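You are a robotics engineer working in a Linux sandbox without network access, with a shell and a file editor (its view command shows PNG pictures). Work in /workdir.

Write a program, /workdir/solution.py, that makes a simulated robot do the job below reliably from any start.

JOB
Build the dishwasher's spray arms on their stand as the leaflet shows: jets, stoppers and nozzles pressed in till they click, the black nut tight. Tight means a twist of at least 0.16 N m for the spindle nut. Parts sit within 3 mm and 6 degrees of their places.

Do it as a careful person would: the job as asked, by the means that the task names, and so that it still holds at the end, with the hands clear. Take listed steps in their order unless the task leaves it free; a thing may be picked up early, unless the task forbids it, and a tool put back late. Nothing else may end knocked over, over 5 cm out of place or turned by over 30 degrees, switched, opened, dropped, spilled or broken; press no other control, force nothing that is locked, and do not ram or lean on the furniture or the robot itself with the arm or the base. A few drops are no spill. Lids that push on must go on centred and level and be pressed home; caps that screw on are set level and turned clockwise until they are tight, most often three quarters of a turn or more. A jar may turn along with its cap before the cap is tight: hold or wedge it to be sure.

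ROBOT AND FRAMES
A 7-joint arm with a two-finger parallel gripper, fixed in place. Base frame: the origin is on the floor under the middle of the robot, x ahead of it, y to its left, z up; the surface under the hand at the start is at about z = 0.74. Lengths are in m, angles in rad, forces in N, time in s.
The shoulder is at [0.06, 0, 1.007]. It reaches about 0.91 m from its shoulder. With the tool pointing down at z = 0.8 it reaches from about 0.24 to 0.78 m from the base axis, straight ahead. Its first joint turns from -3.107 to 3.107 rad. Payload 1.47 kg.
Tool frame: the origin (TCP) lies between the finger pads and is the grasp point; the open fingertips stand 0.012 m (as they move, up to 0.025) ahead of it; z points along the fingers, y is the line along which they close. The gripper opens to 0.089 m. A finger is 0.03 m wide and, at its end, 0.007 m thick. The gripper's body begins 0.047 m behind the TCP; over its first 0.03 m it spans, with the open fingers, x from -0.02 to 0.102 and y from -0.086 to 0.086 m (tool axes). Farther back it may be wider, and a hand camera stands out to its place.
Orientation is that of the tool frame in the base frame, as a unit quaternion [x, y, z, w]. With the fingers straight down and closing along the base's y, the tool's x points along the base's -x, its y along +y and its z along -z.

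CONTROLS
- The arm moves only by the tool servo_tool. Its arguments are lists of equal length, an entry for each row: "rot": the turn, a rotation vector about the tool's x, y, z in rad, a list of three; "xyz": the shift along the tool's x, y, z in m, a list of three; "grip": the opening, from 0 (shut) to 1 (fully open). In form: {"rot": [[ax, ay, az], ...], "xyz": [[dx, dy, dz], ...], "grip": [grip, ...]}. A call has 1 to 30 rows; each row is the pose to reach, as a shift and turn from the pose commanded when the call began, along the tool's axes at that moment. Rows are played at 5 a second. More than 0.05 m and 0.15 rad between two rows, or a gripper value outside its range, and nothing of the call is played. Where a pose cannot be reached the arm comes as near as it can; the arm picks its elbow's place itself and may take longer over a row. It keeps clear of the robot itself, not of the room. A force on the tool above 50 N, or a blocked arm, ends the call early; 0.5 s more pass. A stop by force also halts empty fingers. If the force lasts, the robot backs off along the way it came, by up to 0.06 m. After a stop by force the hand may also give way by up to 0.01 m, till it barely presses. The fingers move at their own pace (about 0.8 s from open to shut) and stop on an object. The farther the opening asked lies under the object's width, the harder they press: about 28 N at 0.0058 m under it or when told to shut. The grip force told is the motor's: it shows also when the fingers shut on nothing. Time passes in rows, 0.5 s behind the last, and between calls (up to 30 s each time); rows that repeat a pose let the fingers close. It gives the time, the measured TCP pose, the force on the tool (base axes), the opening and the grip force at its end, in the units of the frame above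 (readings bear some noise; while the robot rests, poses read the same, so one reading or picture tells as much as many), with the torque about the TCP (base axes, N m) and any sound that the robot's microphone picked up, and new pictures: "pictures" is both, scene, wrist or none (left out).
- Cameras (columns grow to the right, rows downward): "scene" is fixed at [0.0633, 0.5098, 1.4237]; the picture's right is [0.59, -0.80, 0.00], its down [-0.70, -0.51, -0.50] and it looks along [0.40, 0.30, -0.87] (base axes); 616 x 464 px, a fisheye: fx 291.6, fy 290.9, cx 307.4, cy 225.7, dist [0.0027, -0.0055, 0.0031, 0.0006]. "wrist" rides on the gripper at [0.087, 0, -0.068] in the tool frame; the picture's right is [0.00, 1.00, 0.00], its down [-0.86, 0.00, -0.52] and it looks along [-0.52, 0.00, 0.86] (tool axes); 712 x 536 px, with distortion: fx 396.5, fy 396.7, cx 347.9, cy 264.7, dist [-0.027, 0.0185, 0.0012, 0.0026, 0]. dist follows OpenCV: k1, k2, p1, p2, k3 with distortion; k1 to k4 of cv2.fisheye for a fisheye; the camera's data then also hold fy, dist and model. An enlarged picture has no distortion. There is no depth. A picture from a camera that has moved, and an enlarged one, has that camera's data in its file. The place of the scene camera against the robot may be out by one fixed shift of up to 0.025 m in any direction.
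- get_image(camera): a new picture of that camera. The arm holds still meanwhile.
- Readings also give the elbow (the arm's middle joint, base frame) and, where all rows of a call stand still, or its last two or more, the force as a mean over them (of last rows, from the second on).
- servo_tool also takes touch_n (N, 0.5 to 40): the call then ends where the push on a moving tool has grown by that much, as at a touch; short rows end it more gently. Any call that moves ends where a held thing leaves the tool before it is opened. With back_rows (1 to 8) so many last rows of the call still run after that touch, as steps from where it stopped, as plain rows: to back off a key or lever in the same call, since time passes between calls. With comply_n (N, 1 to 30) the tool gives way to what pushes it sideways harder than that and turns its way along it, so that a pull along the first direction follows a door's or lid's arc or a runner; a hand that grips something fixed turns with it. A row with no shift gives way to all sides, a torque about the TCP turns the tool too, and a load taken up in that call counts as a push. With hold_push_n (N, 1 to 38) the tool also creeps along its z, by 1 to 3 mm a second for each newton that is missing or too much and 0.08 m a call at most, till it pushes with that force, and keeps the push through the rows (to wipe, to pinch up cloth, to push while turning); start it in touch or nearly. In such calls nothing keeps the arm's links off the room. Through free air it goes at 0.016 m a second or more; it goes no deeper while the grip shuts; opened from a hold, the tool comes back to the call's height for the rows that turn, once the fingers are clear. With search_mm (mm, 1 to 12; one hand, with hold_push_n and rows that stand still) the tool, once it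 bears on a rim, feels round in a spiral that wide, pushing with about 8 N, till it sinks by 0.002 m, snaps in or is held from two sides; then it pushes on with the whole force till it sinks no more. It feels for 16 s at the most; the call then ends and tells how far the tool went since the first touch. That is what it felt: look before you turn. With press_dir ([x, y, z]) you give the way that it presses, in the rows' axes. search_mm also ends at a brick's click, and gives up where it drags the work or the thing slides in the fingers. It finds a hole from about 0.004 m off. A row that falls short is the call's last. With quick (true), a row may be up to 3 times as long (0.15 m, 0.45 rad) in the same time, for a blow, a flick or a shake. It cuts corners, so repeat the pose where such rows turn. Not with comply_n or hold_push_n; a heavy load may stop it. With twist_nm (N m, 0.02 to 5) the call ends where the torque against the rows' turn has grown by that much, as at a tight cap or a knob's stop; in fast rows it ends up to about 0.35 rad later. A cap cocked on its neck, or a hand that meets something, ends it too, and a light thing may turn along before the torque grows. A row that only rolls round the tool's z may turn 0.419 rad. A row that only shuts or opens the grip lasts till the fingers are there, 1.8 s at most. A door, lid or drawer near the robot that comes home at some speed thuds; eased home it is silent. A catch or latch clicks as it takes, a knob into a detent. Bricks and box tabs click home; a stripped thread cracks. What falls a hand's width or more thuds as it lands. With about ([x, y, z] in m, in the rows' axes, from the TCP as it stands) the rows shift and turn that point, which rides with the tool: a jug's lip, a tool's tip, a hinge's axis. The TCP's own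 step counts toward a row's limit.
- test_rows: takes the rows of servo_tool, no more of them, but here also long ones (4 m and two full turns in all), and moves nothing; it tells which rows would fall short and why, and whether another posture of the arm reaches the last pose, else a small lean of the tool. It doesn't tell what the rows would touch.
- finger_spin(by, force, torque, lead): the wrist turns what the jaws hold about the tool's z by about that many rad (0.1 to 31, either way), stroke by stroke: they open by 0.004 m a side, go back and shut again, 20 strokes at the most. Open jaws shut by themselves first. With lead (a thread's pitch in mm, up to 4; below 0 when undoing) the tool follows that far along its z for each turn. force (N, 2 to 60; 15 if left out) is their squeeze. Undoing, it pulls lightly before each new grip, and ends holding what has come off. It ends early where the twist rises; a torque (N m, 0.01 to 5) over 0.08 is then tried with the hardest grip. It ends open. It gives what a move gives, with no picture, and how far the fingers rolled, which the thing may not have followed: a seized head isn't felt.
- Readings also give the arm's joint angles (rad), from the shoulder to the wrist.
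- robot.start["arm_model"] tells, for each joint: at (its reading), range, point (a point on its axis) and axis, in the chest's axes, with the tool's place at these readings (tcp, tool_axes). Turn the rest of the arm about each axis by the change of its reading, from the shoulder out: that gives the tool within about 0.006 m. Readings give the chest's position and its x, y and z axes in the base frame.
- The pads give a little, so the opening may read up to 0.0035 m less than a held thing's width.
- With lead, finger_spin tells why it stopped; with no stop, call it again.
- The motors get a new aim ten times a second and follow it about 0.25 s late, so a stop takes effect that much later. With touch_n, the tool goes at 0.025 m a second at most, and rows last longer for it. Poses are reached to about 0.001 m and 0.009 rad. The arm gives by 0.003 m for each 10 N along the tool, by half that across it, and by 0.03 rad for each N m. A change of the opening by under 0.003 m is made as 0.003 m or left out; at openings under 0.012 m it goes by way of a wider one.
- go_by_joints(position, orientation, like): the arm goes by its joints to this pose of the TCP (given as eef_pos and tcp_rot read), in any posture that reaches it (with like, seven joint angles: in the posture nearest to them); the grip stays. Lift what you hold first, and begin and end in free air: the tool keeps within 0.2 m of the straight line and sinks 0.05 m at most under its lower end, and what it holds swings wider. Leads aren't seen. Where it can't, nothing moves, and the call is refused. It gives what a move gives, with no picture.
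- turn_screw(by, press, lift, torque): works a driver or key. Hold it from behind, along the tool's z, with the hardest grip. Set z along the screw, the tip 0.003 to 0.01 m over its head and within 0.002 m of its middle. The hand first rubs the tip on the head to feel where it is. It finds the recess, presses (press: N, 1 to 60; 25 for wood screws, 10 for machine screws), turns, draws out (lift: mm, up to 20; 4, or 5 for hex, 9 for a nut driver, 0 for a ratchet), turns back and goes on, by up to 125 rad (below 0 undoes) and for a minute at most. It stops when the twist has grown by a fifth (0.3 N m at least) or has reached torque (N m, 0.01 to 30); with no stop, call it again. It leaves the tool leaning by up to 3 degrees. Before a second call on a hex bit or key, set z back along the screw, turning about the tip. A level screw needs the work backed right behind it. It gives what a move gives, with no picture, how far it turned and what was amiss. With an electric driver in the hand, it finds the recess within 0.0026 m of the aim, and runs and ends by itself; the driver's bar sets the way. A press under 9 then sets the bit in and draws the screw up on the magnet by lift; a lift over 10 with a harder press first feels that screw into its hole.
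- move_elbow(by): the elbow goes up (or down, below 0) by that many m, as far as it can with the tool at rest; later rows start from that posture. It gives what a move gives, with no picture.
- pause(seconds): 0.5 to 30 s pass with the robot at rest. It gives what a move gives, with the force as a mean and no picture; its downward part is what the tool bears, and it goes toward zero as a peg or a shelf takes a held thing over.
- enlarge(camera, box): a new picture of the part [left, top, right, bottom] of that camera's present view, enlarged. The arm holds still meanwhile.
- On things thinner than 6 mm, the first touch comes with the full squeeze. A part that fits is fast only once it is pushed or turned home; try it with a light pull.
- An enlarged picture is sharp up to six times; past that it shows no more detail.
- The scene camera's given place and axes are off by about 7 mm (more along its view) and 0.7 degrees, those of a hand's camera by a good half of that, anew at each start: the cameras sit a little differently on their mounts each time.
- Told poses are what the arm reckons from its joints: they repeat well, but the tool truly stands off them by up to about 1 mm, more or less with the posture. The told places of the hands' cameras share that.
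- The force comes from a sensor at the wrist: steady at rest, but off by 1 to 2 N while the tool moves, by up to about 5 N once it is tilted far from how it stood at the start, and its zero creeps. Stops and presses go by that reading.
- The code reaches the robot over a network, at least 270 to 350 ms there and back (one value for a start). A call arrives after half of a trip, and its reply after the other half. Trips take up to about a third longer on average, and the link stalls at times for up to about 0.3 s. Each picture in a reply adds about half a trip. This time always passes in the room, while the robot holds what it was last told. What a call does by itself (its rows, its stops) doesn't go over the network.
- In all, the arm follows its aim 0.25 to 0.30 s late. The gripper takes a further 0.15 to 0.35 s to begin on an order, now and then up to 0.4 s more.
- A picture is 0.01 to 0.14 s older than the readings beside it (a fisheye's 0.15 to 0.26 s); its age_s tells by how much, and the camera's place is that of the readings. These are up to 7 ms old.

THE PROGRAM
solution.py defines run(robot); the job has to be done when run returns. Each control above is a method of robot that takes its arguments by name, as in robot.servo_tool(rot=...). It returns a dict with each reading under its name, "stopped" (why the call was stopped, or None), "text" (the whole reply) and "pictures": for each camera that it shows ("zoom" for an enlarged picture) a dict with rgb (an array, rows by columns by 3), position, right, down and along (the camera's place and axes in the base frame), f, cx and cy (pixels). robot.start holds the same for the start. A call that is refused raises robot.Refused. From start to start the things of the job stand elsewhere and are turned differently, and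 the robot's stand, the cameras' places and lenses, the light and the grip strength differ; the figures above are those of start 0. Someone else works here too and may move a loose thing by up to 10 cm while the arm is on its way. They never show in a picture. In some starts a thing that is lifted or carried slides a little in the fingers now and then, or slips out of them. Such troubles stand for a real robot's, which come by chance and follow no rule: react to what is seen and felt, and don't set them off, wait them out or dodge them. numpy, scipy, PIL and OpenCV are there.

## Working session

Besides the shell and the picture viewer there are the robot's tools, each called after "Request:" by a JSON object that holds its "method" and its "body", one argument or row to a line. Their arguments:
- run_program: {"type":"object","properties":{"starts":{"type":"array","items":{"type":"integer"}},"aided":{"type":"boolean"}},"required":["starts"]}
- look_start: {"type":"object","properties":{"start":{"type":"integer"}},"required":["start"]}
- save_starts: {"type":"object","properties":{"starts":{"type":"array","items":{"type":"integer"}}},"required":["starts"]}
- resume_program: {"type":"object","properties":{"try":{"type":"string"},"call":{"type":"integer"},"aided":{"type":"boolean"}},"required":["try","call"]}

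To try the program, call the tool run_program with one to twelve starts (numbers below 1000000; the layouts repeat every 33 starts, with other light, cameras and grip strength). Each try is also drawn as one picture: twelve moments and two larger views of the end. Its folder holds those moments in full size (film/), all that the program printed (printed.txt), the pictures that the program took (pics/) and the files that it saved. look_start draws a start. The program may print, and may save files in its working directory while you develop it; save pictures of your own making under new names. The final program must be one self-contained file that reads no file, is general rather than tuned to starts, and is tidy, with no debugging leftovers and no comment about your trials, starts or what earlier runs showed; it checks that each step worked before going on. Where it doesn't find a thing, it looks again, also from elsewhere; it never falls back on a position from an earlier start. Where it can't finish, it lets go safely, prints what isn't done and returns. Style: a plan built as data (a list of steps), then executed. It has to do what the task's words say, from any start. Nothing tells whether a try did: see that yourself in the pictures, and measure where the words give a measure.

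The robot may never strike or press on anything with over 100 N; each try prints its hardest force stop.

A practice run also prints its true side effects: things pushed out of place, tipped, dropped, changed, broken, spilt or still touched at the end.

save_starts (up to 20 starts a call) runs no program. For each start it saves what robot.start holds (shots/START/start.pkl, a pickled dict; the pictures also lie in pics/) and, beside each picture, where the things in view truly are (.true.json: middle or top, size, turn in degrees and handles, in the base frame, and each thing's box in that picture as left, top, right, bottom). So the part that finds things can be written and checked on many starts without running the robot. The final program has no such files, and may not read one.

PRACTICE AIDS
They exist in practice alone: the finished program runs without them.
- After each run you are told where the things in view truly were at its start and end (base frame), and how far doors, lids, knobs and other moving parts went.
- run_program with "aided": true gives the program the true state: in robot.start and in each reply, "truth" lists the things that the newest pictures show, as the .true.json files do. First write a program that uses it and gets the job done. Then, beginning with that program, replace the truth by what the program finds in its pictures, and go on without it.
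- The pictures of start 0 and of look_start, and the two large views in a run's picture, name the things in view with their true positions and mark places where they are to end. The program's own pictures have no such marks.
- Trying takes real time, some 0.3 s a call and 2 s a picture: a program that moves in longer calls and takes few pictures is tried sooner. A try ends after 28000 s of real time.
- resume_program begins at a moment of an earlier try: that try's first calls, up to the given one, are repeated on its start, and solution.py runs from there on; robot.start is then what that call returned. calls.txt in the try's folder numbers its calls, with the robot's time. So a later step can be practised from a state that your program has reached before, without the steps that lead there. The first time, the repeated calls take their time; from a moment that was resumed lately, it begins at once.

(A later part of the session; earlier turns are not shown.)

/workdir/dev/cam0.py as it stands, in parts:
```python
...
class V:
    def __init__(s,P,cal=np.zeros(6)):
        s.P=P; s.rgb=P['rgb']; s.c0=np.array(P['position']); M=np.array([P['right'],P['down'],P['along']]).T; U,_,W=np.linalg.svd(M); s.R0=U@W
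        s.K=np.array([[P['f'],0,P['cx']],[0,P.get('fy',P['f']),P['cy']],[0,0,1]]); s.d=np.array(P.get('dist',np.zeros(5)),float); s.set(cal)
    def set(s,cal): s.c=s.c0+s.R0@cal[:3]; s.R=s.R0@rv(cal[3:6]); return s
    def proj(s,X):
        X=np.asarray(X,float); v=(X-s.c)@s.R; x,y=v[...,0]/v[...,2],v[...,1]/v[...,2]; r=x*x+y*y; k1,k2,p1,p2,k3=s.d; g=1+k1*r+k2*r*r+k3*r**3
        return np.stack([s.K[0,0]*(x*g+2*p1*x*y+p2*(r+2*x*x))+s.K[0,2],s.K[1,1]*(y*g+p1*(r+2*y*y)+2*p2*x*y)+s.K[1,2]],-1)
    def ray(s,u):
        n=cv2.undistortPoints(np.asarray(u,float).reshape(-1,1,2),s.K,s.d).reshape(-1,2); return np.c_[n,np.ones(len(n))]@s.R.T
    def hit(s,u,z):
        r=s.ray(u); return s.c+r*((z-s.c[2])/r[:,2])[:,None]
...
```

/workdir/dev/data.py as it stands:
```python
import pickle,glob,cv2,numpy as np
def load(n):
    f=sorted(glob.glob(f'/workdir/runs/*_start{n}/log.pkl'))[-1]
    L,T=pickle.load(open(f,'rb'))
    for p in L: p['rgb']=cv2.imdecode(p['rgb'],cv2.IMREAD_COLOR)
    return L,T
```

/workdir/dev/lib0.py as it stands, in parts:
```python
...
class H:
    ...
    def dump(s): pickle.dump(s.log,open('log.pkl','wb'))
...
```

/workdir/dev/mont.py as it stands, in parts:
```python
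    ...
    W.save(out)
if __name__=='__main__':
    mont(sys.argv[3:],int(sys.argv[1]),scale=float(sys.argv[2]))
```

View /tmp/m.png

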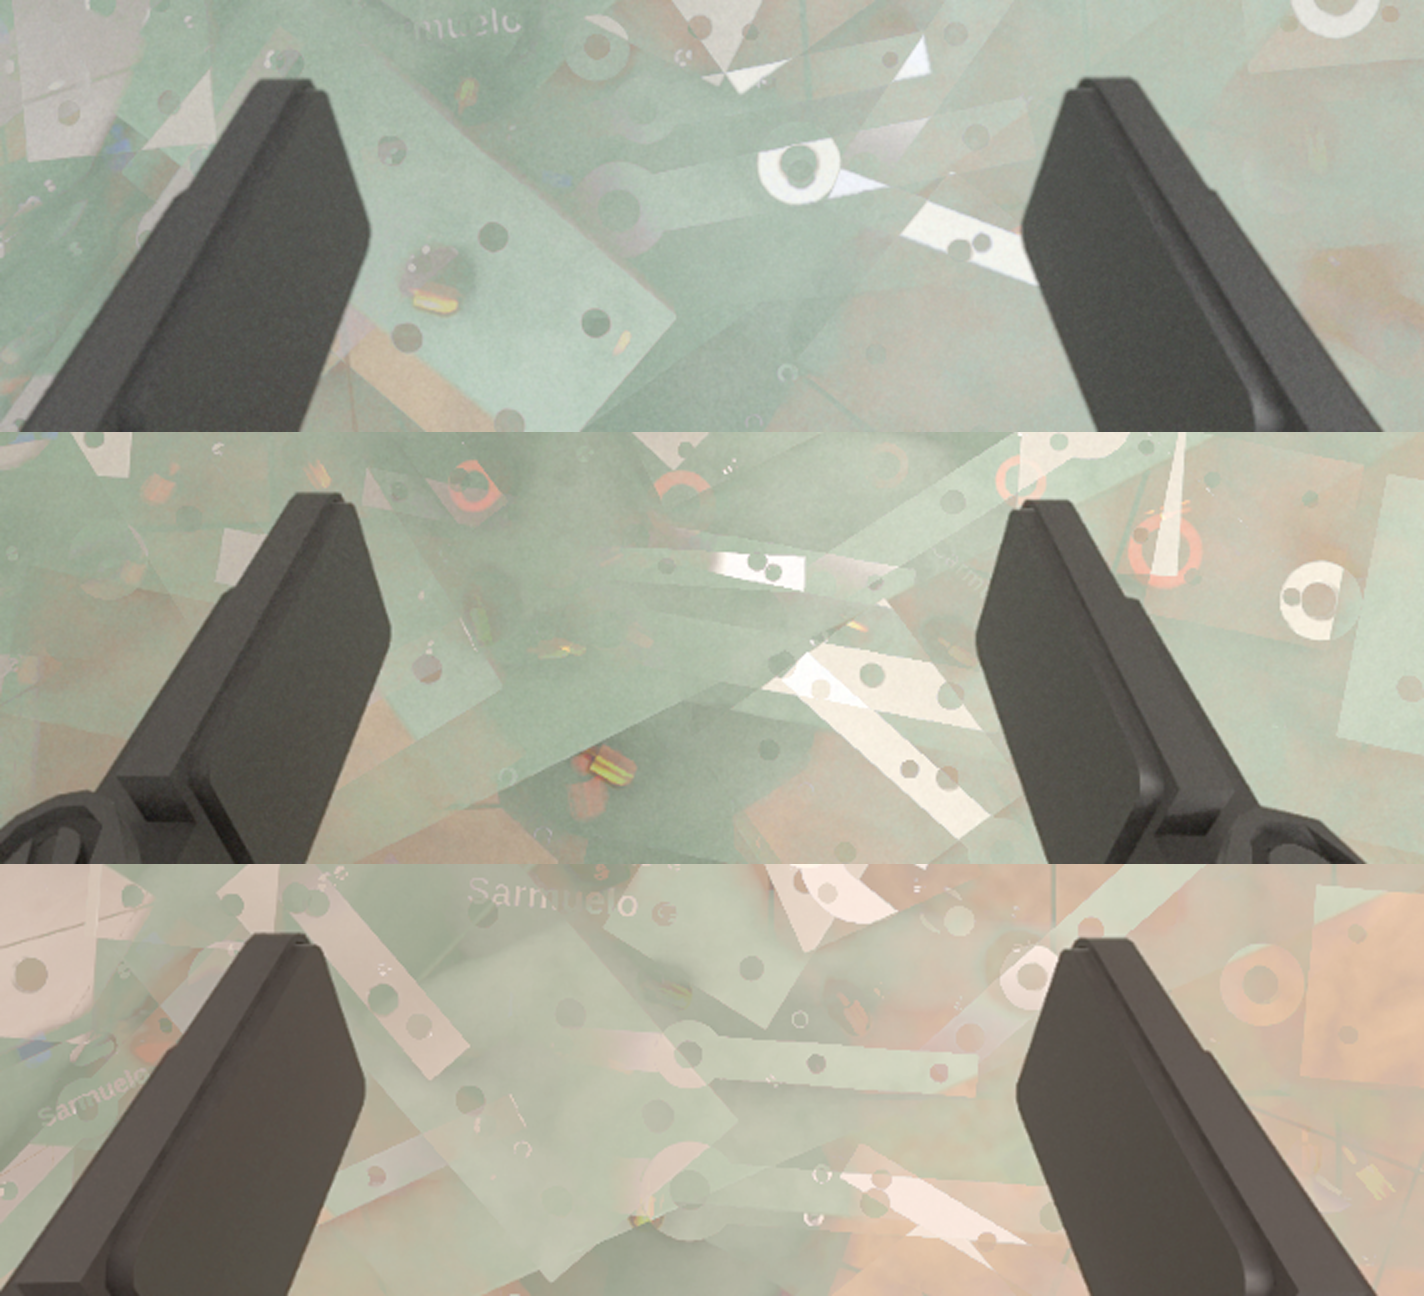

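```bash
mkdir -p /workdir/src; cd /workdir/dev; cat > fcal.py <<'E'
from data import load
from cam0 import *
import sys,os
from scipy.ndimage import map_coordinates
MP=np.array([.087,0,-.068]); MR=np.array([[0,1,0],[-.8565,0,-.5162],[-.5162,0,.8565]]).T
def edges(g):
    xo,yo,zt,yi,zp,xi=g; out=[]
    for s in(1,-1):
        out+=[((xo,s*yo,z),(0,0,1),(0,s,0)) for z in np.linspace(zt-0.012,zt-0.002,8)]
        out+=[((xo,s*y,zt),(0,1,0),(0,0,1)) for y in np.linspace(yo-0.0038,yo-0.001,5)]
        out+=[((x,s*yi,zp),(1,0,0),(0,-s,0)) for x in np.linspace(-0.009,0.009,10)]
        out+=[((xi,s*yi,z),(0,0,1),(0,-s,0)) for z in np.linspace(-0.012,0.006,12)]
    return [np.array(a,float) for a in zip(*out)]
def tv(P,cal):
    Q=dict(P); Q['position']=MP; Q['right'],Q['down'],Q['along']=MR.T; return V(Q,cal)
def normals(v,E):
    u=v.proj(E[0]); t=v.proj(E[0]+1e-3*E[1])-u; n=t[:,::-1]*[1,-1]; n/=np.linalg.norm(n,axis=1)[:,None]
    return u,n*np.sign(((v.proj(E[0]+1e-3*E[2])-u)*n).sum(1))[:,None]
def samp(im,u): return map_coordinates(im,[u[...,1],u[...,0]],order=1,mode='nearest')
G=np.array([.015,.0515,.0129,.0445,.0125,-.015])
def observe(W):
    im=np.median([p['rgb'][...,1] for p in W],0).astype(np.float32); lg=cv2.GaussianBlur(np.log(im+5),(0,0),1.5)
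    v=tv(W[0],np.zeros(6)); E=edges(G); u,n=normals(v,E); sh=np.stack(np.meshgrid(np.arange(-40,41),np.arange(-40,41)),-1).reshape(-1,1,2)
    f=u.copy()
    for k in (slice(0,35),slice(35,70)):
        sc=(samp(lg,u[k]+sh+2*n[k])-samp(lg,u[k]+sh-2*n[k])).sum(1); f[k]+=sh[sc.argmax()]
    cal=least_squares(lambda c:np.r_[(v.set(c).proj(E[0])-f).ravel(),c*3e3*[1,1,1,1,1,1]*[0.1,0.1,.1,.3,.3,.3]],np.zeros(6),x_scale=1e-3).x
    for w in (5,3):
        u,n=normals(v.set(cal),E); t=np.arange(-w,w+.01,.1); pr=samp(cv2.GaussianBlur(im,(0,0),.7),u[:,None]+t[:,None]*n[:,None]); d=np.gradient(pr,axis=1); d=np.clip(d-0.4*d.max(1,keepdims=True),0,None)+1e-9
        f=u+n*((d*t).sum(1)/d.sum(1))[:,None]
        r=least_squares(lambda c:np.r_[((v.set(c).proj(E[0])-f)*n).sum(1)/.15,c/[.004,.004,.004,.007,.007,.007]],cal,x_scale=1e-3,loss='soft_l1'); cal=r.x
    return f,n,cal,np.std(r.fun[:70])*.15
def matches(W):
    W=[V(p) for p in W]; sift=cv2.SIFT_create(contrastThreshold=0.02,enable_precise_upscale=True); F=[]
    for v in W:
        k,d=sift.detectAndCompute(cv2.cvtColor(v.rgb,cv2.COLOR_RGB2GRAY),None); F.append((np.array([x.pt for x in k]),d,np.array([x.size for x in k])))
    M=[]
    for i in range(len(W)):
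        for j in range(i):
            m=cv2.BFMatcher().knnMatch(F[i][1],F[j][1],k=2); m=np.array([(a.queryIdx,a.trainIdx) for a,b in m if a.distance<.75*b.distance]).reshape(-1,2)
            if len(m)==0: continue
            a,b=F[i][0][m[:,0]],F[j][0][m[:,1]]
            ok=(np.linalg.norm(W[i].hit(a,.75)-W[j].hit(b,.75),axis=1)<0.03)&(F[i][2][m[:,0]]<10)
            if ok.sum(): M.append((i,j,a[ok],b[ok]))
    def res(c):
        for v in W: v.set(c)
        out=[]
        for i,j,a,b in M:
            ra,rb=W[i].ray(a),W[j].ray(b); n=np.cross(ra,rb); n/=np.linalg.norm(n,axis=1)[:,None]
            out.append(n@(W[i].c-W[j].c))
        return np.concatenate(out)*1e3
    return res
if __name__=='__main__':
    D={}
    for n in range(33,66):
        L,T=load(n); W=[p for p in L if 'dist' in p]
        f,nn,cal,sd=observe(W); res=matches(W)
        r=least_squares(res,cal,loss='cauchy',f_scale=.3,x_scale=1e-3); cov=np.linalg.inv(r.jac.T@r.jac+np.eye(6)*1e3)*.09
        print(n,cal*1e3,round(sd,2),r.x*1e3,len(r.fun))
        W[0].pop('rgb'); W[0]['rgb']=None; D[n]=(W[0],f,nn,cal,r.x,cov)
    print(np.sqrt(np.diag(cov))*1e3)
    pickle.dump(D,open('fcal.pkl','wb'))
E
python3 fcal.py | cut -c1-150
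```

```text
33 [-0.7778 -1.5892 12.3561  3.582   8.9393  1.5512] 0.8 [-0.6976 -0.7403 42.7987  1.9383  9.4979  1.6531] 451
34 [ 1.6187  9.8719 10.8965 83.4562 -3.4942  5.1031] 1.17 [  1.144    1.8624 -57.7962  -3.3695   1.5045   2.1653] 557
35 [  2.0348  -5.4419   1.8101 -26.1257  -1.512   -8.9295] 0.87 [  2.6791  -2.9169 -85.7564   1.958   -3.8096  -5.7332] 629
36 [  1.6972   2.4156   4.4207 -21.4227   4.0159  -2.6647] 0.93 [ 2.3537  4.2875 27.8788 -1.291   2.5371 -3.469 ] 516
37 [  1.3634  -2.3355   1.7865 -38.4543  -2.469   -3.2999] 0.93 [  1.7855  -0.0547  29.3513 -11.4773  -5.2929  -2.8021] 272
38 [  0.1856  -5.2179   3.5668 -16.6756  -4.7296  -5.4246] 0.9 [-0.9427 -3.6719 45.7739  3.9658 -1.5952 -6.6272] 399
39 [ -0.4371   2.3196   4.5434 -18.9608  -3.0781  -1.033 ] 0.89 [ 0.0455  4.8705 -0.5521  0.8386 -3.407  -1.208 ] 507
40 [  2.1587  -6.3396   5.0717 -24.2521   3.3986   4.774 ] 0.89 [ 2.5903 -5.0653 13.7776 -1.9004 -0.0209  7.806 ] 513
41 [ 0.938   4.1715  9.695  64.3412 -1.0801 -4.6228] 1.03 [  0.7807  -0.9581 -25.8314   0.6488   0.8987  -3.2464] 332
42 [  2.0089  -4.0642   4.3523 -19.954   -1.1084   0.5507] 0.94 [  1.301   -3.0433 166.3974   0.9002  -1.4398   0.0924] 347
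43 [ -0.5911  -0.354    7.0128 -31.0841  -0.0193  -3.2604] 0.96 [-1.0981  2.3957 -7.1349 -4.3237  2.3141 -3.9057] 539
44 [  1.1974  -2.8028   7.0405 -31.036    7.6125   2.22  ] 0.95 [  1.2051  -0.6602 -22.9245  -4.9312   8.6944   3.5821] 302
45 [ -0.4997  -0.4181   9.0037 -26.8334  -4.0285  -7.1813] 0.99 [-0.4644  2.6624  0.307  -0.2317 -4.1095 -7.4471] 458
46 [  1.075   -3.0424  -1.5728 -34.3967   2.924    4.5546] 0.88 [ 1.4358 -0.1575 -4.7828 -2.6475  1.1006  7.0208] 91
47 [ -0.6612  -5.4964   4.3765 -23.1661  -4.9983  -4.5116] 0.91 [ -1.2739  -3.0626 -19.8563   2.2502  -3.032   -4.7259] 461
48 [  2.8466  -5.9201   0.6281 -31.5845   7.0078  -3.9388] 0.88 [ 3.3799 -2.1637 10.1462  3.5364  6.8743 -3.0367] 359
49 [  1.1331  -2.2821   2.4693 -21.3025   1.969    3.4149] 0.91 [ -0.0539   1.4434 -95.1897   2.3897   5.4401  -3.993 ] 523
50 [  4.8622  -1.3654   0.7827 -24.0997  -2.2682  -0.1658] 0.86 [ 3.611   1.1872 15.9818 -9.1082 -0.9962 -0.8715] 447
51 [ -2.7976  -4.1159   5.1786 -25.1784  -0.9184   3.179 ] 0.91 [  -3.1613   -2.1254 -131.6443   -1.1143    2.5503    0.7515] 568
52 [  3.29    -1.7991   6.2302 -26.2444   2.447   -2.8903] 0.93 [  3.2719   1.3934 -93.0169   0.8091   2.0732  -0.2439] 331
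53 [  1.0152  -8.4276   4.6251 -25.2642   5.9852   5.6254] 0.9 [ 1.1307 -5.4934 14.5026  0.4592  7.8165  5.0629] 654
54 [  2.3493  -8.4264   4.7973 -29.204    4.9574   3.3062] 0.89 [ 2.418  -6.0865 27.906  -1.1002  5.4069  3.3258] 463
55 [  2.1816  -1.7089   6.0703 -30.3862   7.5894  -2.0747] 0.95 [ 2.9314  1.2308 32.9643 -1.595   4.5314 -0.7449] 291
56 [  1.9886  -3.4389   5.1643 -24.4199   5.8828  -4.2211] 0.98 [ 3.2259 -0.368   7.1221  2.9027  1.434  -2.508 ] 351
57 [-3.8248  6.5287 10.0545 47.425   6.2103 -1.5869] 0.95 [ -3.6445   2.3974 -11.6123  -4.6587   5.0591  -1.3836] 351
58 [  4.1311  -4.1845   7.8367 -18.9434   7.281   -6.0508] 0.96 [ 5.0765 -1.9349  8.1382  0.6097  4.4577 -5.1806] 440
59 [ -0.1468  -3.6928   8.0252 -22.13     1.1939  -0.3982] 0.97 [ 0.0783 -1.8707 72.0097  5.2563  2.7217 -0.7988] 340
60 [  3.5136  -1.1692   5.1541 -27.4498   7.2282  -1.0914] 0.91 [  4.3909   0.7766 -13.3853  -6.6673   5.0352  -1.5676] 445
61 [  0.191   -4.6816   1.5404 -29.7353   1.6241  -1.0496] 0.89 [ -0.4271  -1.6808 -58.8535  -4.4687   5.0999  -2.7725] 508
62 [  1.9793  -3.0173  -6.3302 -11.2378   0.9909  -1.1603] 0.79 [  1.309   -0.3503 -15.7117   2.6863   5.0885  -3.935 ] 656
63 [  1.3724  -5.9998  10.0067 -33.8054   4.4712  -3.8061] 1.0 [  0.0077  -4.1185  42.3326  -7.6246   9.3445 -11.7503] 502
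64 [ -2.8933  -5.9966  -2.3105 -12.4103  -4.8956  -9.1992] 0.82 [ -2.3816  -4.9715 -40.9694   1.4295  -4.4424  -6.1093] 775
65 [  2.1942  -2.1499   2.231  -11.0693   1.7317   2.1049] 0.85 [ 2.3189 -0.4185 -4.7332  4.0833  1.9405  0.894 ] 509
[0.1203 0.1748 8.1999 0.3519 0.3141 0.1648]
```

```bash
cd /workdir/dev; cat > fcal2.py <<'E'
import fcal
from fcal import *
D=pickle.load(open('fcal.pkl','rb'))
def joint(keys,G0):
    def res(x):
        E=edges(x[:6]); out=[(x[:6]-G0)/0.01]
        for k,n in enumerate(keys):
            P,f,nn,cal,sc,cov=D[n]; c=x[6+6*k:12+6*k]; i=[0,1,3,4,5]
            out+=[((tv(P,c).proj(E[0])-f)*nn).sum(1)/.2,(c-sc)[i]/(3*np.sqrt(np.diag(cov))[i]),[c[2]/0.003]]
        return np.concatenate(out)
    r=least_squares(res,np.r_[G0,np.concatenate([D[n][4]*[1,1,0,1,1,1] for n in keys])],x_scale=1e-3,loss='soft_l1',max_nfev=25)
    return r
keys=[n for n in D if n not in(34,41,57)]
r=joint(keys,G); print(r.x[:6]*1e3); F=r.fun[6:].reshape(len(keys),-1); print(F[:,:70].mean(0).round(1)*.2,F[:,:70].std()*.2,F[:,70:].mean(0),F[:,70:].std(0))
fcal.G[:]=r.x[:6]
for n in D:
    L,T=load(n); W=[p for p in L if 'dist' in p]; f,nn,cal,sd=observe(W); D[n]=(D[n][0],f,nn,cal)+D[n][4:]
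r=joint(list(D),G); print(r.x[:6]*1e3); F=r.fun[6:].reshape(len(D),-1); print(F[:,:70].mean(0).round(1)*.2,F[:,:70].std()*.2,F[:,70:].mean(0),F[:,70:].std(0))
d=np.array([D[n][3]-D[n][4] for n in D])*1e3; print(d.mean(0),d.std(0)); C=r.x[6:].reshape(-1,6)*1e3; print(C.mean(0),C.std(0))
pickle.dump(D,open('fcal.pkl','wb'))
E
time python3 fcal2.py
```

```text
[ 15.394   52.6596  10.6922  45.2782  11.3168 -15.2188]
[ 0.1   0.12  0.14  0.14  0.14  0.16  0.16  0.2  -0.08 -0.08 -0.08 -0.1  -0.12  0.06  0.04 -0.   -0.    0.   -0.02 -0.02 -0.04 -0.04 -0.08  0.04  0.04  0.06
  0.04  0.06  0.04  0.04  0.06  0.08  0.06  0.08  0.04 -0.1  -0.1  -0.1  -0.1  -0.08 -0.1  -0.08  0.18  0.06  0.08  0.06  0.08  0.06 -0.    0.    0.02 -0.02
 -0.02 -0.   -0.04 -0.04 -0.04 -0.06 -0.08 -0.04 -0.04 -0.02 -0.04 -0.06  0.   -0.02 -0.04 -0.04 -0.02 -0.04] 0.3307980337757941 [-0.1154 -0.0988  0.0067 -0.0116  0.0578  0.022 ] [0.8202 0.9357 0.1176 0.0625 0.3557 1.2409]
[ 16.2092  52.4295   9.4499  45.1662  10.3152 -14.5187]
[ 0.1   0.1   0.12  0.12  0.14  0.12  0.14  0.16 -0.08 -0.08 -0.1  -0.12 -0.12  0.1   0.06  0.04  0.02  0.02  0.02  0.   -0.   -0.   -0.02  0.02  0.06  0.04
  0.06  0.04  0.06  0.06  0.08  0.06  0.06  0.06  0.06 -0.12 -0.14 -0.14 -0.1  -0.12 -0.12 -0.12 -0.12  0.1   0.1   0.1   0.1   0.14  0.02  0.02  0.02  0.
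  0.    0.02 -0.02 -0.02 -0.02 -0.04 -0.06 -0.04 -0.04 -0.   -0.04 -0.02 -0.02 -0.02 -0.02  0.02 -0.    0.  ] 0.24148803181741788 [-0.126  -0.0103 -0.0011 -0.0124  0.0944  0.0127] [0.7744 0.9685 0.1339 0.0652 0.3754 1.5591]
[ 0.3417 -0.2287  5.0963 -2.0314 -2.5337  1.0335] [ 0.6797  0.701  53.6559  3.6509  1.8785  2.3402]
[ 1.0117 -0.828   0.038  -0.9068  2.2111 -1.5179] [2.0588 2.5701 4.6772 3.9455 4.0647 4.0215]
real	0m34.920s
user	0m39.714s
sys	0m0.313s
```

```bash
cd /workdir/dev; cat > fcal3.py <<'E'
import fcal
from fcal import *
D=pickle.load(open('fcal.pkl','rb'))
G[:]=np.array([16.2092,52.4295,9.4499,45.1662,10.3152,-14.5187])*1e-3
E=edges(G)
for n in D:
    P,f,nn,cal,sc,cov=D[n]; v=tv(P,cal)
    r=least_squares(lambda c:np.r_[(((v.set(c).proj(E[0])-f)*nn).sum(1)+c[6])/.15,c[:6]/[.004,.004,.006,.005,.005,.005]],np.r_[cal,0],x_scale=1e-3)
    e=r.fun[:70]*.15
    print(n,(r.x[:6]*1e3).round(1),r.x[6].round(2),e.std().round(2),np.array([a.mean() for a in np.split(e,[8,13,23,35,43,48,58])]).round(2),((r.x[:6]-sc)*1e3)[[0,1,3,4,5]].round(1))
E
python3 fcal3.py
```

```text
33 [-0.3 -1.6  8.7  1.4  5.   1.7] -0.04 0.13 [ 0.12 -0.    0.02  0.06 -0.13  0.03 -0.04 -0.05] [ 0.4 -0.8 -0.6 -4.5  0. ]
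34 [ 1.4  3.4 10.3  3.6 -0.8  4.5] -0.06 0.08 [ 0.02 -0.04  0.02 -0.01 -0.02  0.04 -0.02  0.01] [ 0.3  1.5  7.  -2.3  2.3]
35 [ 2.8 -2.5 -3.6  2.2 -6.2 -6.9] -0.0 0.09 [ 0.09 -0.02  0.03  0.03 -0.09  0.02 -0.03 -0.03] [ 0.1  0.4  0.2 -2.3 -1.2]
36 [ 2.1  4.2 -0.3 -4.   1.5 -2.2] -0.03 0.11 [ 0.08  0.04 -0.02  0.07 -0.13  0.12 -0.09 -0.01] [-0.3 -0.1 -2.7 -1.1  1.3]
37 [ 2.3  0.7 -3.5 -9.1 -8.3 -1.1] 0.09 0.09 [ 0.09  0.01  0.01  0.05 -0.12  0.07 -0.06 -0.02] [ 0.5  0.7  2.3 -3.1  1.7]
38 [ 0.5 -3.2 -1.5  4.1 -6.9 -4.9] -0.07 0.08 [ 0.04 -0.05  0.04 -0.   -0.03  0.01 -0.01 -0.01] [ 1.4  0.5  0.1 -5.3  1.8]
39 [-0.2  3.9 -0.2 -2.9 -4.5 -0.8] -0.16 0.1 [ 0.07  0.04 -0.01  0.06 -0.11  0.05 -0.05 -0.02] [-0.3 -0.9 -3.7 -1.1  0.4]
40 [ 3.1 -3.8 -0.2  1.3 -2.7  7.8] -0.01 0.1 [ 0.1  -0.09  0.07 -0.   -0.06 -0.02  0.   -0.04] [ 0.5  1.3  3.2 -2.7 -0. ]
41 [ 0.9 -0.7  8.8  2.7 -0.7 -4.3] 0.1 0.1 [ 0.11 -0.01  0.03  0.04 -0.08 -0.07  0.02 -0.07] [ 0.1  0.3  2.  -1.6 -1.1]
42 [ 2.7 -1.9 -0.7  1.9 -5.5  2.5] -0.05 0.1 [ 0.08 -0.04  0.04  0.02 -0.1   0.1  -0.07  0.  ] [ 1.4  1.1  1.  -4.   2.4]
43 [-0.7  2.3  1.9 -4.   0.7 -3.8] 0.06 0.09 [ 0.01  0.05 -0.02  0.03 -0.06  0.1  -0.07  0.03] [ 0.4 -0.1  0.3 -1.6  0.1]
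44 [ 1.3 -0.2  1.9 -3.9  6.9  2.2] 0.06 0.08 [ 0.08 -0.03  0.04  0.02 -0.06 -0.02 -0.01 -0.04] [ 0.1  0.5  1.  -1.8 -1.4]
45 [-0.1  2.2  4.  -0.1 -6.9 -6.3] 0.13 0.08 [ 0.05 -0.01  0.02  0.02 -0.06  0.03 -0.03 -0.01] [ 0.4 -0.5  0.2 -2.8  1.1]
46 [ 1.7  0.4 -7.1 -2.5 -1.5  6.4] 0.08 0.1 [ 0.05 -0.01  0.02  0.02 -0.08  0.07 -0.06  0.  ] [ 0.3  0.5  0.2 -2.6 -0.6]
47 [-0.4 -2.7 -0.9  4.8 -6.7 -4. ] 0.05 0.08 [ 0.07 -0.03  0.04  0.02 -0.06 -0.01 -0.01 -0.03] [ 0.9  0.3  2.6 -3.7  0.7]
48 [ 3.3 -2.3 -5.1  3.   4.6 -2.9] 0.08 0.08 [ 0.05 -0.01  0.02  0.02 -0.05  0.03 -0.03 -0.01] [-0.1 -0.2 -0.6 -2.3  0.1]
49 [ 1.5  0.1 -2.6  1.7 -0.2  4.4] -0.02 0.08 [ 0.05  0.02  0.    0.03 -0.07  0.04 -0.04 -0.01] [ 1.5 -1.4 -0.7 -5.7  8.4]
50 [ 5.9  0.3 -4.  -8.5 -8.4  2.3] -0.14 0.11 [ 0.11  0.01  0.01  0.06 -0.13  0.06 -0.05 -0.04] [ 2.2 -0.9  0.6 -7.4  3.2]
51 [-3.2 -1.5 -0.   1.   1.4  1.4] 0.01 0.08 [ 0.03 -0.01  0.01  0.01 -0.03  0.02 -0.02 -0.01] [-0.1  0.6  2.1 -1.2  0.6]
52 [ 4.   0.9  1.1  0.8 -2.1 -1.1] 0.06 0.11 [ 0.11 -0.01  0.03  0.05 -0.11 -0.   -0.02 -0.06] [ 0.7 -0.5 -0.  -4.2 -0.9]
53 [ 1.  -5.7 -0.9  3.2  5.9  5.4] -0.04 0.09 [ 0.08 -0.03  0.04  0.01 -0.05 -0.06  0.02 -0.05] [-0.1 -0.2  2.7 -2.   0.3]
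54 [ 2.6 -5.3 -0.8  2.3  3.7  3.8] 0.03 0.09 [ 0.08 -0.07  0.06 -0.   -0.04 -0.05  0.02 -0.05] [ 0.1  0.8  3.4 -1.7  0.5]
55 [ 2.9  1.3  0.9 -0.8  2.6 -0.1] 0.11 0.09 [ 0.08  0.    0.02  0.04 -0.09  0.04 -0.04 -0.02] [ 0.   0.   0.8 -1.9  0.7]
56 [ 2.8 -0.9  0.1  1.2  0.8 -1.9] 0.07 0.08 [ 0.04  0.05 -0.02  0.05 -0.09  0.08 -0.06  0.  ] [-0.5 -0.5 -1.7 -0.6  0.6]
57 [-3.5  2.5  8.3 -4.1  3.5 -1. ] 0.11 0.09 [ 0.02 -0.03  0.02 -0.   -0.04  0.08 -0.05  0.02] [ 0.1  0.1  0.5 -1.6  0.3]
58 [ 4.7 -2.3  3.   0.8  3.8 -4.5] -0.06 0.08 [ 0.07  0.01  0.01  0.04 -0.08  0.01 -0.02 -0.03] [-0.4 -0.4  0.2 -0.7  0.7]
59 [-0.1 -1.2  2.9  4.2  0.9 -0.5] 0.02 0.09 [ 0.07 -0.06  0.05  0.   -0.06  0.01 -0.02 -0.02] [-0.2  0.7 -1.  -1.9  0.3]
60 [ 4.2  1.   0.2 -5.7  3.2  0.6] -0.04 0.13 [ 0.09 -0.01  0.02  0.04 -0.12  0.09 -0.07 -0.02] [-0.2  0.2  1.  -1.8  2.2]
61 [ 0.2 -2.2 -3.7 -5.6  1.8 -1.6] -0.04 0.09 [ 0.08 -0.01  0.02  0.03 -0.08 -0.   -0.02 -0.03] [ 0.6 -0.5 -1.1 -3.3  1.2]
62 [  2.2  -1.8 -11.2  -0.3  -0.3  -1. ] -0.25 0.11 [ 0.08  0.06 -0.02  0.07 -0.1   0.   -0.03 -0.04] [ 0.9 -1.5 -3.  -5.4  2.9]
63 [ 1.6 -3.2  4.7 -3.8  2.8 -3.2] 0.09 0.1 [ 0.1  -0.02  0.03  0.04 -0.1  -0.   -0.02 -0.05] [ 1.6  0.9  3.8 -6.5  8.6]
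64 [-3.  -4.4 -7.3  3.4 -4.6 -9.8] -0.21 0.08 [ 0.05 -0.05  0.04 -0.01 -0.02 -0.02  0.01 -0.02] [-0.6  0.6  2.  -0.2 -3.7]
65 [ 2.5 -0.6 -2.6  4.3 -0.2  2.7] -0.15 0.13 [ 0.09  0.02  0.01  0.05 -0.11  0.05 -0.06 -0.02] [ 0.2 -0.2  0.2 -2.2  1.8]
```

```bash
cd /workdir; ls; ls dev src; cat dev/lib0.py; cat dev/kin.py; cat dev/cam0.py; cat dev/circ0.py; cat dev/data.py
```

```text
dev
pics
runs
shots
solution.py
src
start0
dev:
ba0.py
cal0.npy
cam0.py
circ0.py
d1.py
data.py
e1.py
e10.py
e11.py
e12.py
e13.py
e2.py
e3.py
e4.py
e4h.py
e5.py
e6.py
e7.py
e8.py
e9.py
fcal.pkl
fcal.py
fcal2.py
fcal3.py
kin.py
lib0.py
mont.py
t1.py
t2.py
t3.py
t4.py
t5.py

src:
import numpy as np, cv2, pickle, time
from scipy.spatial.transform import Rotation as Rot
np.set_printoptions(precision=4,suppress=True,linewidth=160)
UP=np.array([0,0,1.])
def unit(v):
    v=np.asarray(v,float); return v/np.linalg.norm(v)
def rv(v): return Rot.from_rotvec(v).as_matrix()
def tool(yaw,lean=0.0):
    """yaw: heading of tool +x (camera side); lean>0: fingers swing toward heading (camera side up)."""
    return rv([0,0,yaw])@rv([0,-lean,0])@np.diag([1.,-1,-1])
class H:
    def __init__(s,robot):
        s.r=robot; s.take(robot.start); s.cp,s.cR=s.p.copy(),s.R.copy(); s.grip=min(1,s.o/0.089); s.n=0; s.log=[]
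    def take(s,r):
        if 'eef_pos' in r:
            s.p=np.array(r['eef_pos']); s.R=Rot.from_quat(r['tcp_rot']).as_matrix(); s.o=r['opening']; s.q=np.array(r['joint angles']); s.f=np.array(r['wrist_force'])
        s.last=r; return r
    def goj(s,p,R,like=None):
        kw={} if like is None else {'like':[float(x) for x in like]}
        r=s.take(s.r.go_by_joints(position=[float(x) for x in p],orientation=Rot.from_matrix(R).as_quat().tolist(),**kw))
        s.cp,s.cR=np.array(p,float),R.copy(); return r
    def move(s,p=None,R=None,grip=None,step=0.04,astep=0.14,hold=0,**kw):
        p=s.cp if p is None else np.array(p,float); R=s.cR if R is None else R
        if grip is not None: s.grip=float(np.clip(grip/0.089,0,1))
        while True:
            d=s.cR.T@(p-s.cp); w=Rot.from_matrix(s.cR.T@R).as_rotvec()
            n=max(1,int(np.ceil(max(np.linalg.norm(d)/step,np.linalg.norm(w)/astep))))
            m=min(n,30-hold); fr=[(i+1)/n for i in range(m)]+[m/n]*hold
            r=s.take(s.r.servo_tool(rot=[(w*f).tolist() for f in fr],xyz=[(d*f).tolist() for f in fr],grip=[s.grip]*len(fr),**kw))
            s.cp=s.cp+s.cR@d*m/n; s.cR=s.cR@rv(w*m/n)
            if r['stopped'] or kw.get('hold_push_n'): s.cp,s.cR=s.p.copy(),s.R.copy(); return r
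            if m==n: return r
    def pic(s,tag=''):
        r=s.r.get_image(camera='wrist'); P=r['pictures']['wrist']; P['tp']=s.p.copy(); P['tR']=s.R.copy(); P['tag']=tag; P['o']=s.o; P['truth']=r.get('truth'); s.log.append(P); return P
    def zoom(s,box,tag='',cam='wrist'):
        r=s.r.enlarge(camera=cam,box=[int(b) for b in box]); P=r['pictures']['zoom']; P['tp']=s.p.copy(); P['tR']=s.R.copy(); P['tag']=tag;P['o']=s.o; P['truth']=r.get('truth'); s.log.append(P); return P
    def cam(s):
        return s.p+s.R@np.array([.087,0,-.068]), s.R@np.array([[0,1,0],[-.8565,0,-.5162],[-.5162,0,.8565]]).T
    def zoom_at(s,X,half,tag=''):
        c,Rc=s.cam(); v=Rc.T@(np.array(X)-c); u=396.5*v[:2]/v[2]+[347.9,264.7]; h=396.5*half/v[2]
        u=np.clip(u,h,np.array([712,536])-h)
        return s.zoom([u[0]-h,u[1]-h,u[0]+h,u[1]+h],tag)
    def view(s,X,R,dist):
        """TCP position that puts X on the camera's axis"""
        return np.array(X)-R@(np.array([.087,0,-.068])+dist*np.array([-.5162,0,.8565]))
    def dump(s): pickle.dump(s.log,open('log.pkl','wb'))
    def show(s,tag=''):
        print(tag,'p',s.p,'err',(s.p-s.cp)*1e3,'rerr',Rot.from_matrix(s.R@s.cR.T).as_rotvec(),'o',s.o,'f',s.f,'q',s.q,s.last['stopped'])
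def skew(a): return np.array([[0,-a[2],a[1]],[a[2],0,-a[0]],[-a[1],a[0],0]])
class Arm:
    def __init__(s,start):
        m=start['arm_model']; c=np.array(start['chest position']); A=np.array(start['chest axes']).T
        s.at=np.array(m['at']); s.lim=np.array(m['range']); s.pt=np.array(m['point'])@A.T+c
        s.ax=np.array([unit(A@a) for a in m['axis']]); s.K=[skew(a) for a in s.ax]; s.K2=[k@k for k in s.K]
        s.p0=A@m['tcp']+c; U,_,V=np.linalg.svd(A@np.array(m['tool_axes']).T); s.R0=U@V
    def fk(s,q):
        R=np.eye(3); t=np.zeros(3); P=np.empty((7,3)); A=np.empty((7,3))
        for i in range(7):
            P[i]=R@s.pt[i]+t; A[i]=R@s.ax[i]; d=q[i]-s.at[i]
            R=R@(np.eye(3)+np.sin(d)*s.K[i]+(1-np.cos(d))*s.K2[i]); t=P[i]-R@s.pt[i]
        return R@s.p0+t,R@s.R0,P,A
    def ik(s,p,R,q,margin=0.1,pull=True):
        q=np.array(q,float); lo,hi=s.lim[:,0]+margin,s.lim[:,1]-margin
        for it in range(60):
            x,Q,P,A=s.fk(q); e=np.r_[p-x,0.3*cv2.Rodrigues(R@Q.T)[0].ravel()]
            J=np.vstack([np.cross(A,x-P).T,0.3*A.T]); Ji=J.T@np.linalg.inv(J@J.T+1e-4*np.eye(6))
            g=np.zeros(7)
            if pull and it<40: g[2]=-q[2]
            dq=Ji@e+g-Ji@(J@g); n=np.abs(dq).max()
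            q=np.clip(q+dq*min(1,0.4/max(n,1e-9)),lo,hi)
            if n<2e-3: break
        x,Q,_,_=s.fk(q)
        return q if np.linalg.norm(p-x)<1e-3 and np.linalg.norm(cv2.Rodrigues(R@Q.T)[0])<5e-3 else None
    def solve(s,p,R):
        w=p-0.2*R[:,2]; az=np.arctan2(w[1],w[0]-0.06); yaw=np.arctan2(R[0,1],-R[1,1])
        q7=(az-yaw+np.pi)%(2*np.pi)-np.pi
        for sd in ([az,0,0,1.7,0,1.2,q7],[az,-0.4,0,2.7,0,-0.3,q7],[az,0,0,2.5,0,0.2,q7]):
            q=s.ik(p,R,sd,margin=0.03)
            if q is not None: return q
import numpy as np, cv2, pickle
from scipy.spatial.transform import Rotation as Rot
from scipy.optimize import least_squares
np.set_printoptions(precision=4,suppress=True,linewidth=160)
def rv(v): return cv2.Rodrigues(np.asarray(v,float))[0]
class V:
    def __init__(s,P,cal=np.zeros(6)):
        s.P=P; s.rgb=P['rgb']; s.c0=np.array(P['position']); M=np.array([P['right'],P['down'],P['along']]).T; U,_,W=np.linalg.svd(M); s.R0=U@W
        s.K=np.array([[P['f'],0,P['cx']],[0,P.get('fy',P['f']),P['cy']],[0,0,1]]); s.d=np.array(P.get('dist',np.zeros(5)),float); s.set(cal)
    def set(s,cal): s.c=s.c0+s.R0@cal[:3]; s.R=s.R0@rv(cal[3:6]); return s
    def proj(s,X):
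        X=np.asarray(X,float); v=(X-s.c)@s.R; x,y=v[...,0]/v[...,2],v[...,1]/v[...,2]; r=x*x+y*y; k1,k2,p1,p2,k3=s.d; g=1+k1*r+k2*r*r+k3*r**3
        return np.stack([s.K[0,0]*(x*g+2*p1*x*y+p2*(r+2*x*x))+s.K[0,2],s.K[1,1]*(y*g+p1*(r+2*y*y)+2*p2*x*y)+s.K[1,2]],-1)
    def ray(s,u):
        n=cv2.undistortPoints(np.asarray(u,float).reshape(-1,1,2),s.K,s.d).reshape(-1,2); return np.c_[n,np.ones(len(n))]@s.R.T
    def hit(s,u,z):
        r=s.ray(u); return s.c+r*((z-s.c[2])/r[:,2])[:,None]
    def ortho(s,o,ex,n,m,res):
        ex=np.array([ex[0],ex[1],0.]); ey=np.array([ex[1],-ex[0],0]); i,j=np.meshgrid(np.arange(n)-(n-1)/2,np.arange(m)-(m-1)/2)
        u=s.proj(np.array(o)+res*(i[...,None]*ex+j[...,None]*ey)).astype(np.float32)
        return cv2.remap(s.rgb,u[...,0],u[...,1],cv2.INTER_CUBIC)
def find_circle(v,X,rad,search,res=0.0001):
    n=int(2*(rad+search+0.001)/res)|1
    im=v.ortho(X,[1,0],n,n,res).astype(np.float32); im=cv2.GaussianBlur(im,(0,0),1.2)
    gx=cv2.Sobel(im,cv2.CV_32F,1,0); gy=cv2.Sobel(im,cv2.CV_32F,0,1)
    k=np.argmax(gx*gx+gy*gy,2)[...,None]; gx=np.take_along_axis(gx,k,2)[...,0]; gy=np.take_along_axis(gy,k,2)[...,0]
    m=gx*gx+gy*gy+30**2; a=(gx*gx-gy*gy)/m; b=2*gx*gy/m
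    r=rad/res; h=int(r+3); i,j=np.meshgrid(np.arange(-h,h+1),np.arange(-h,h+1)); w=np.exp(-(np.hypot(i,j)-r)**2/2); w/=w.sum(); t=np.arctan2(j,i)
    sc=cv2.matchTemplate(a,(w*np.cos(2*t)).astype(np.float32),cv2.TM_CCORR)+cv2.matchTemplate(b,(w*np.sin(2*t)).astype(np.float32),cv2.TM_CCORR)
    y,x=np.unravel_index(sc.argmax(),sc.shape); c=(sc.shape[0]-1)/2
    return np.array(X)+res*np.array([x-c,c-y,0]),sc.max()
import pickle,glob,cv2,numpy as np
def load(n):
    f=sorted(glob.glob(f'/workdir/runs/*_start{n}/log.pkl'))[-1]
    L,T=pickle.load(open(f,'rb'))
    for p in L: p['rgb']=cv2.imdecode(p['rgb'],cv2.IMREAD_COLOR)
    return L,T
```

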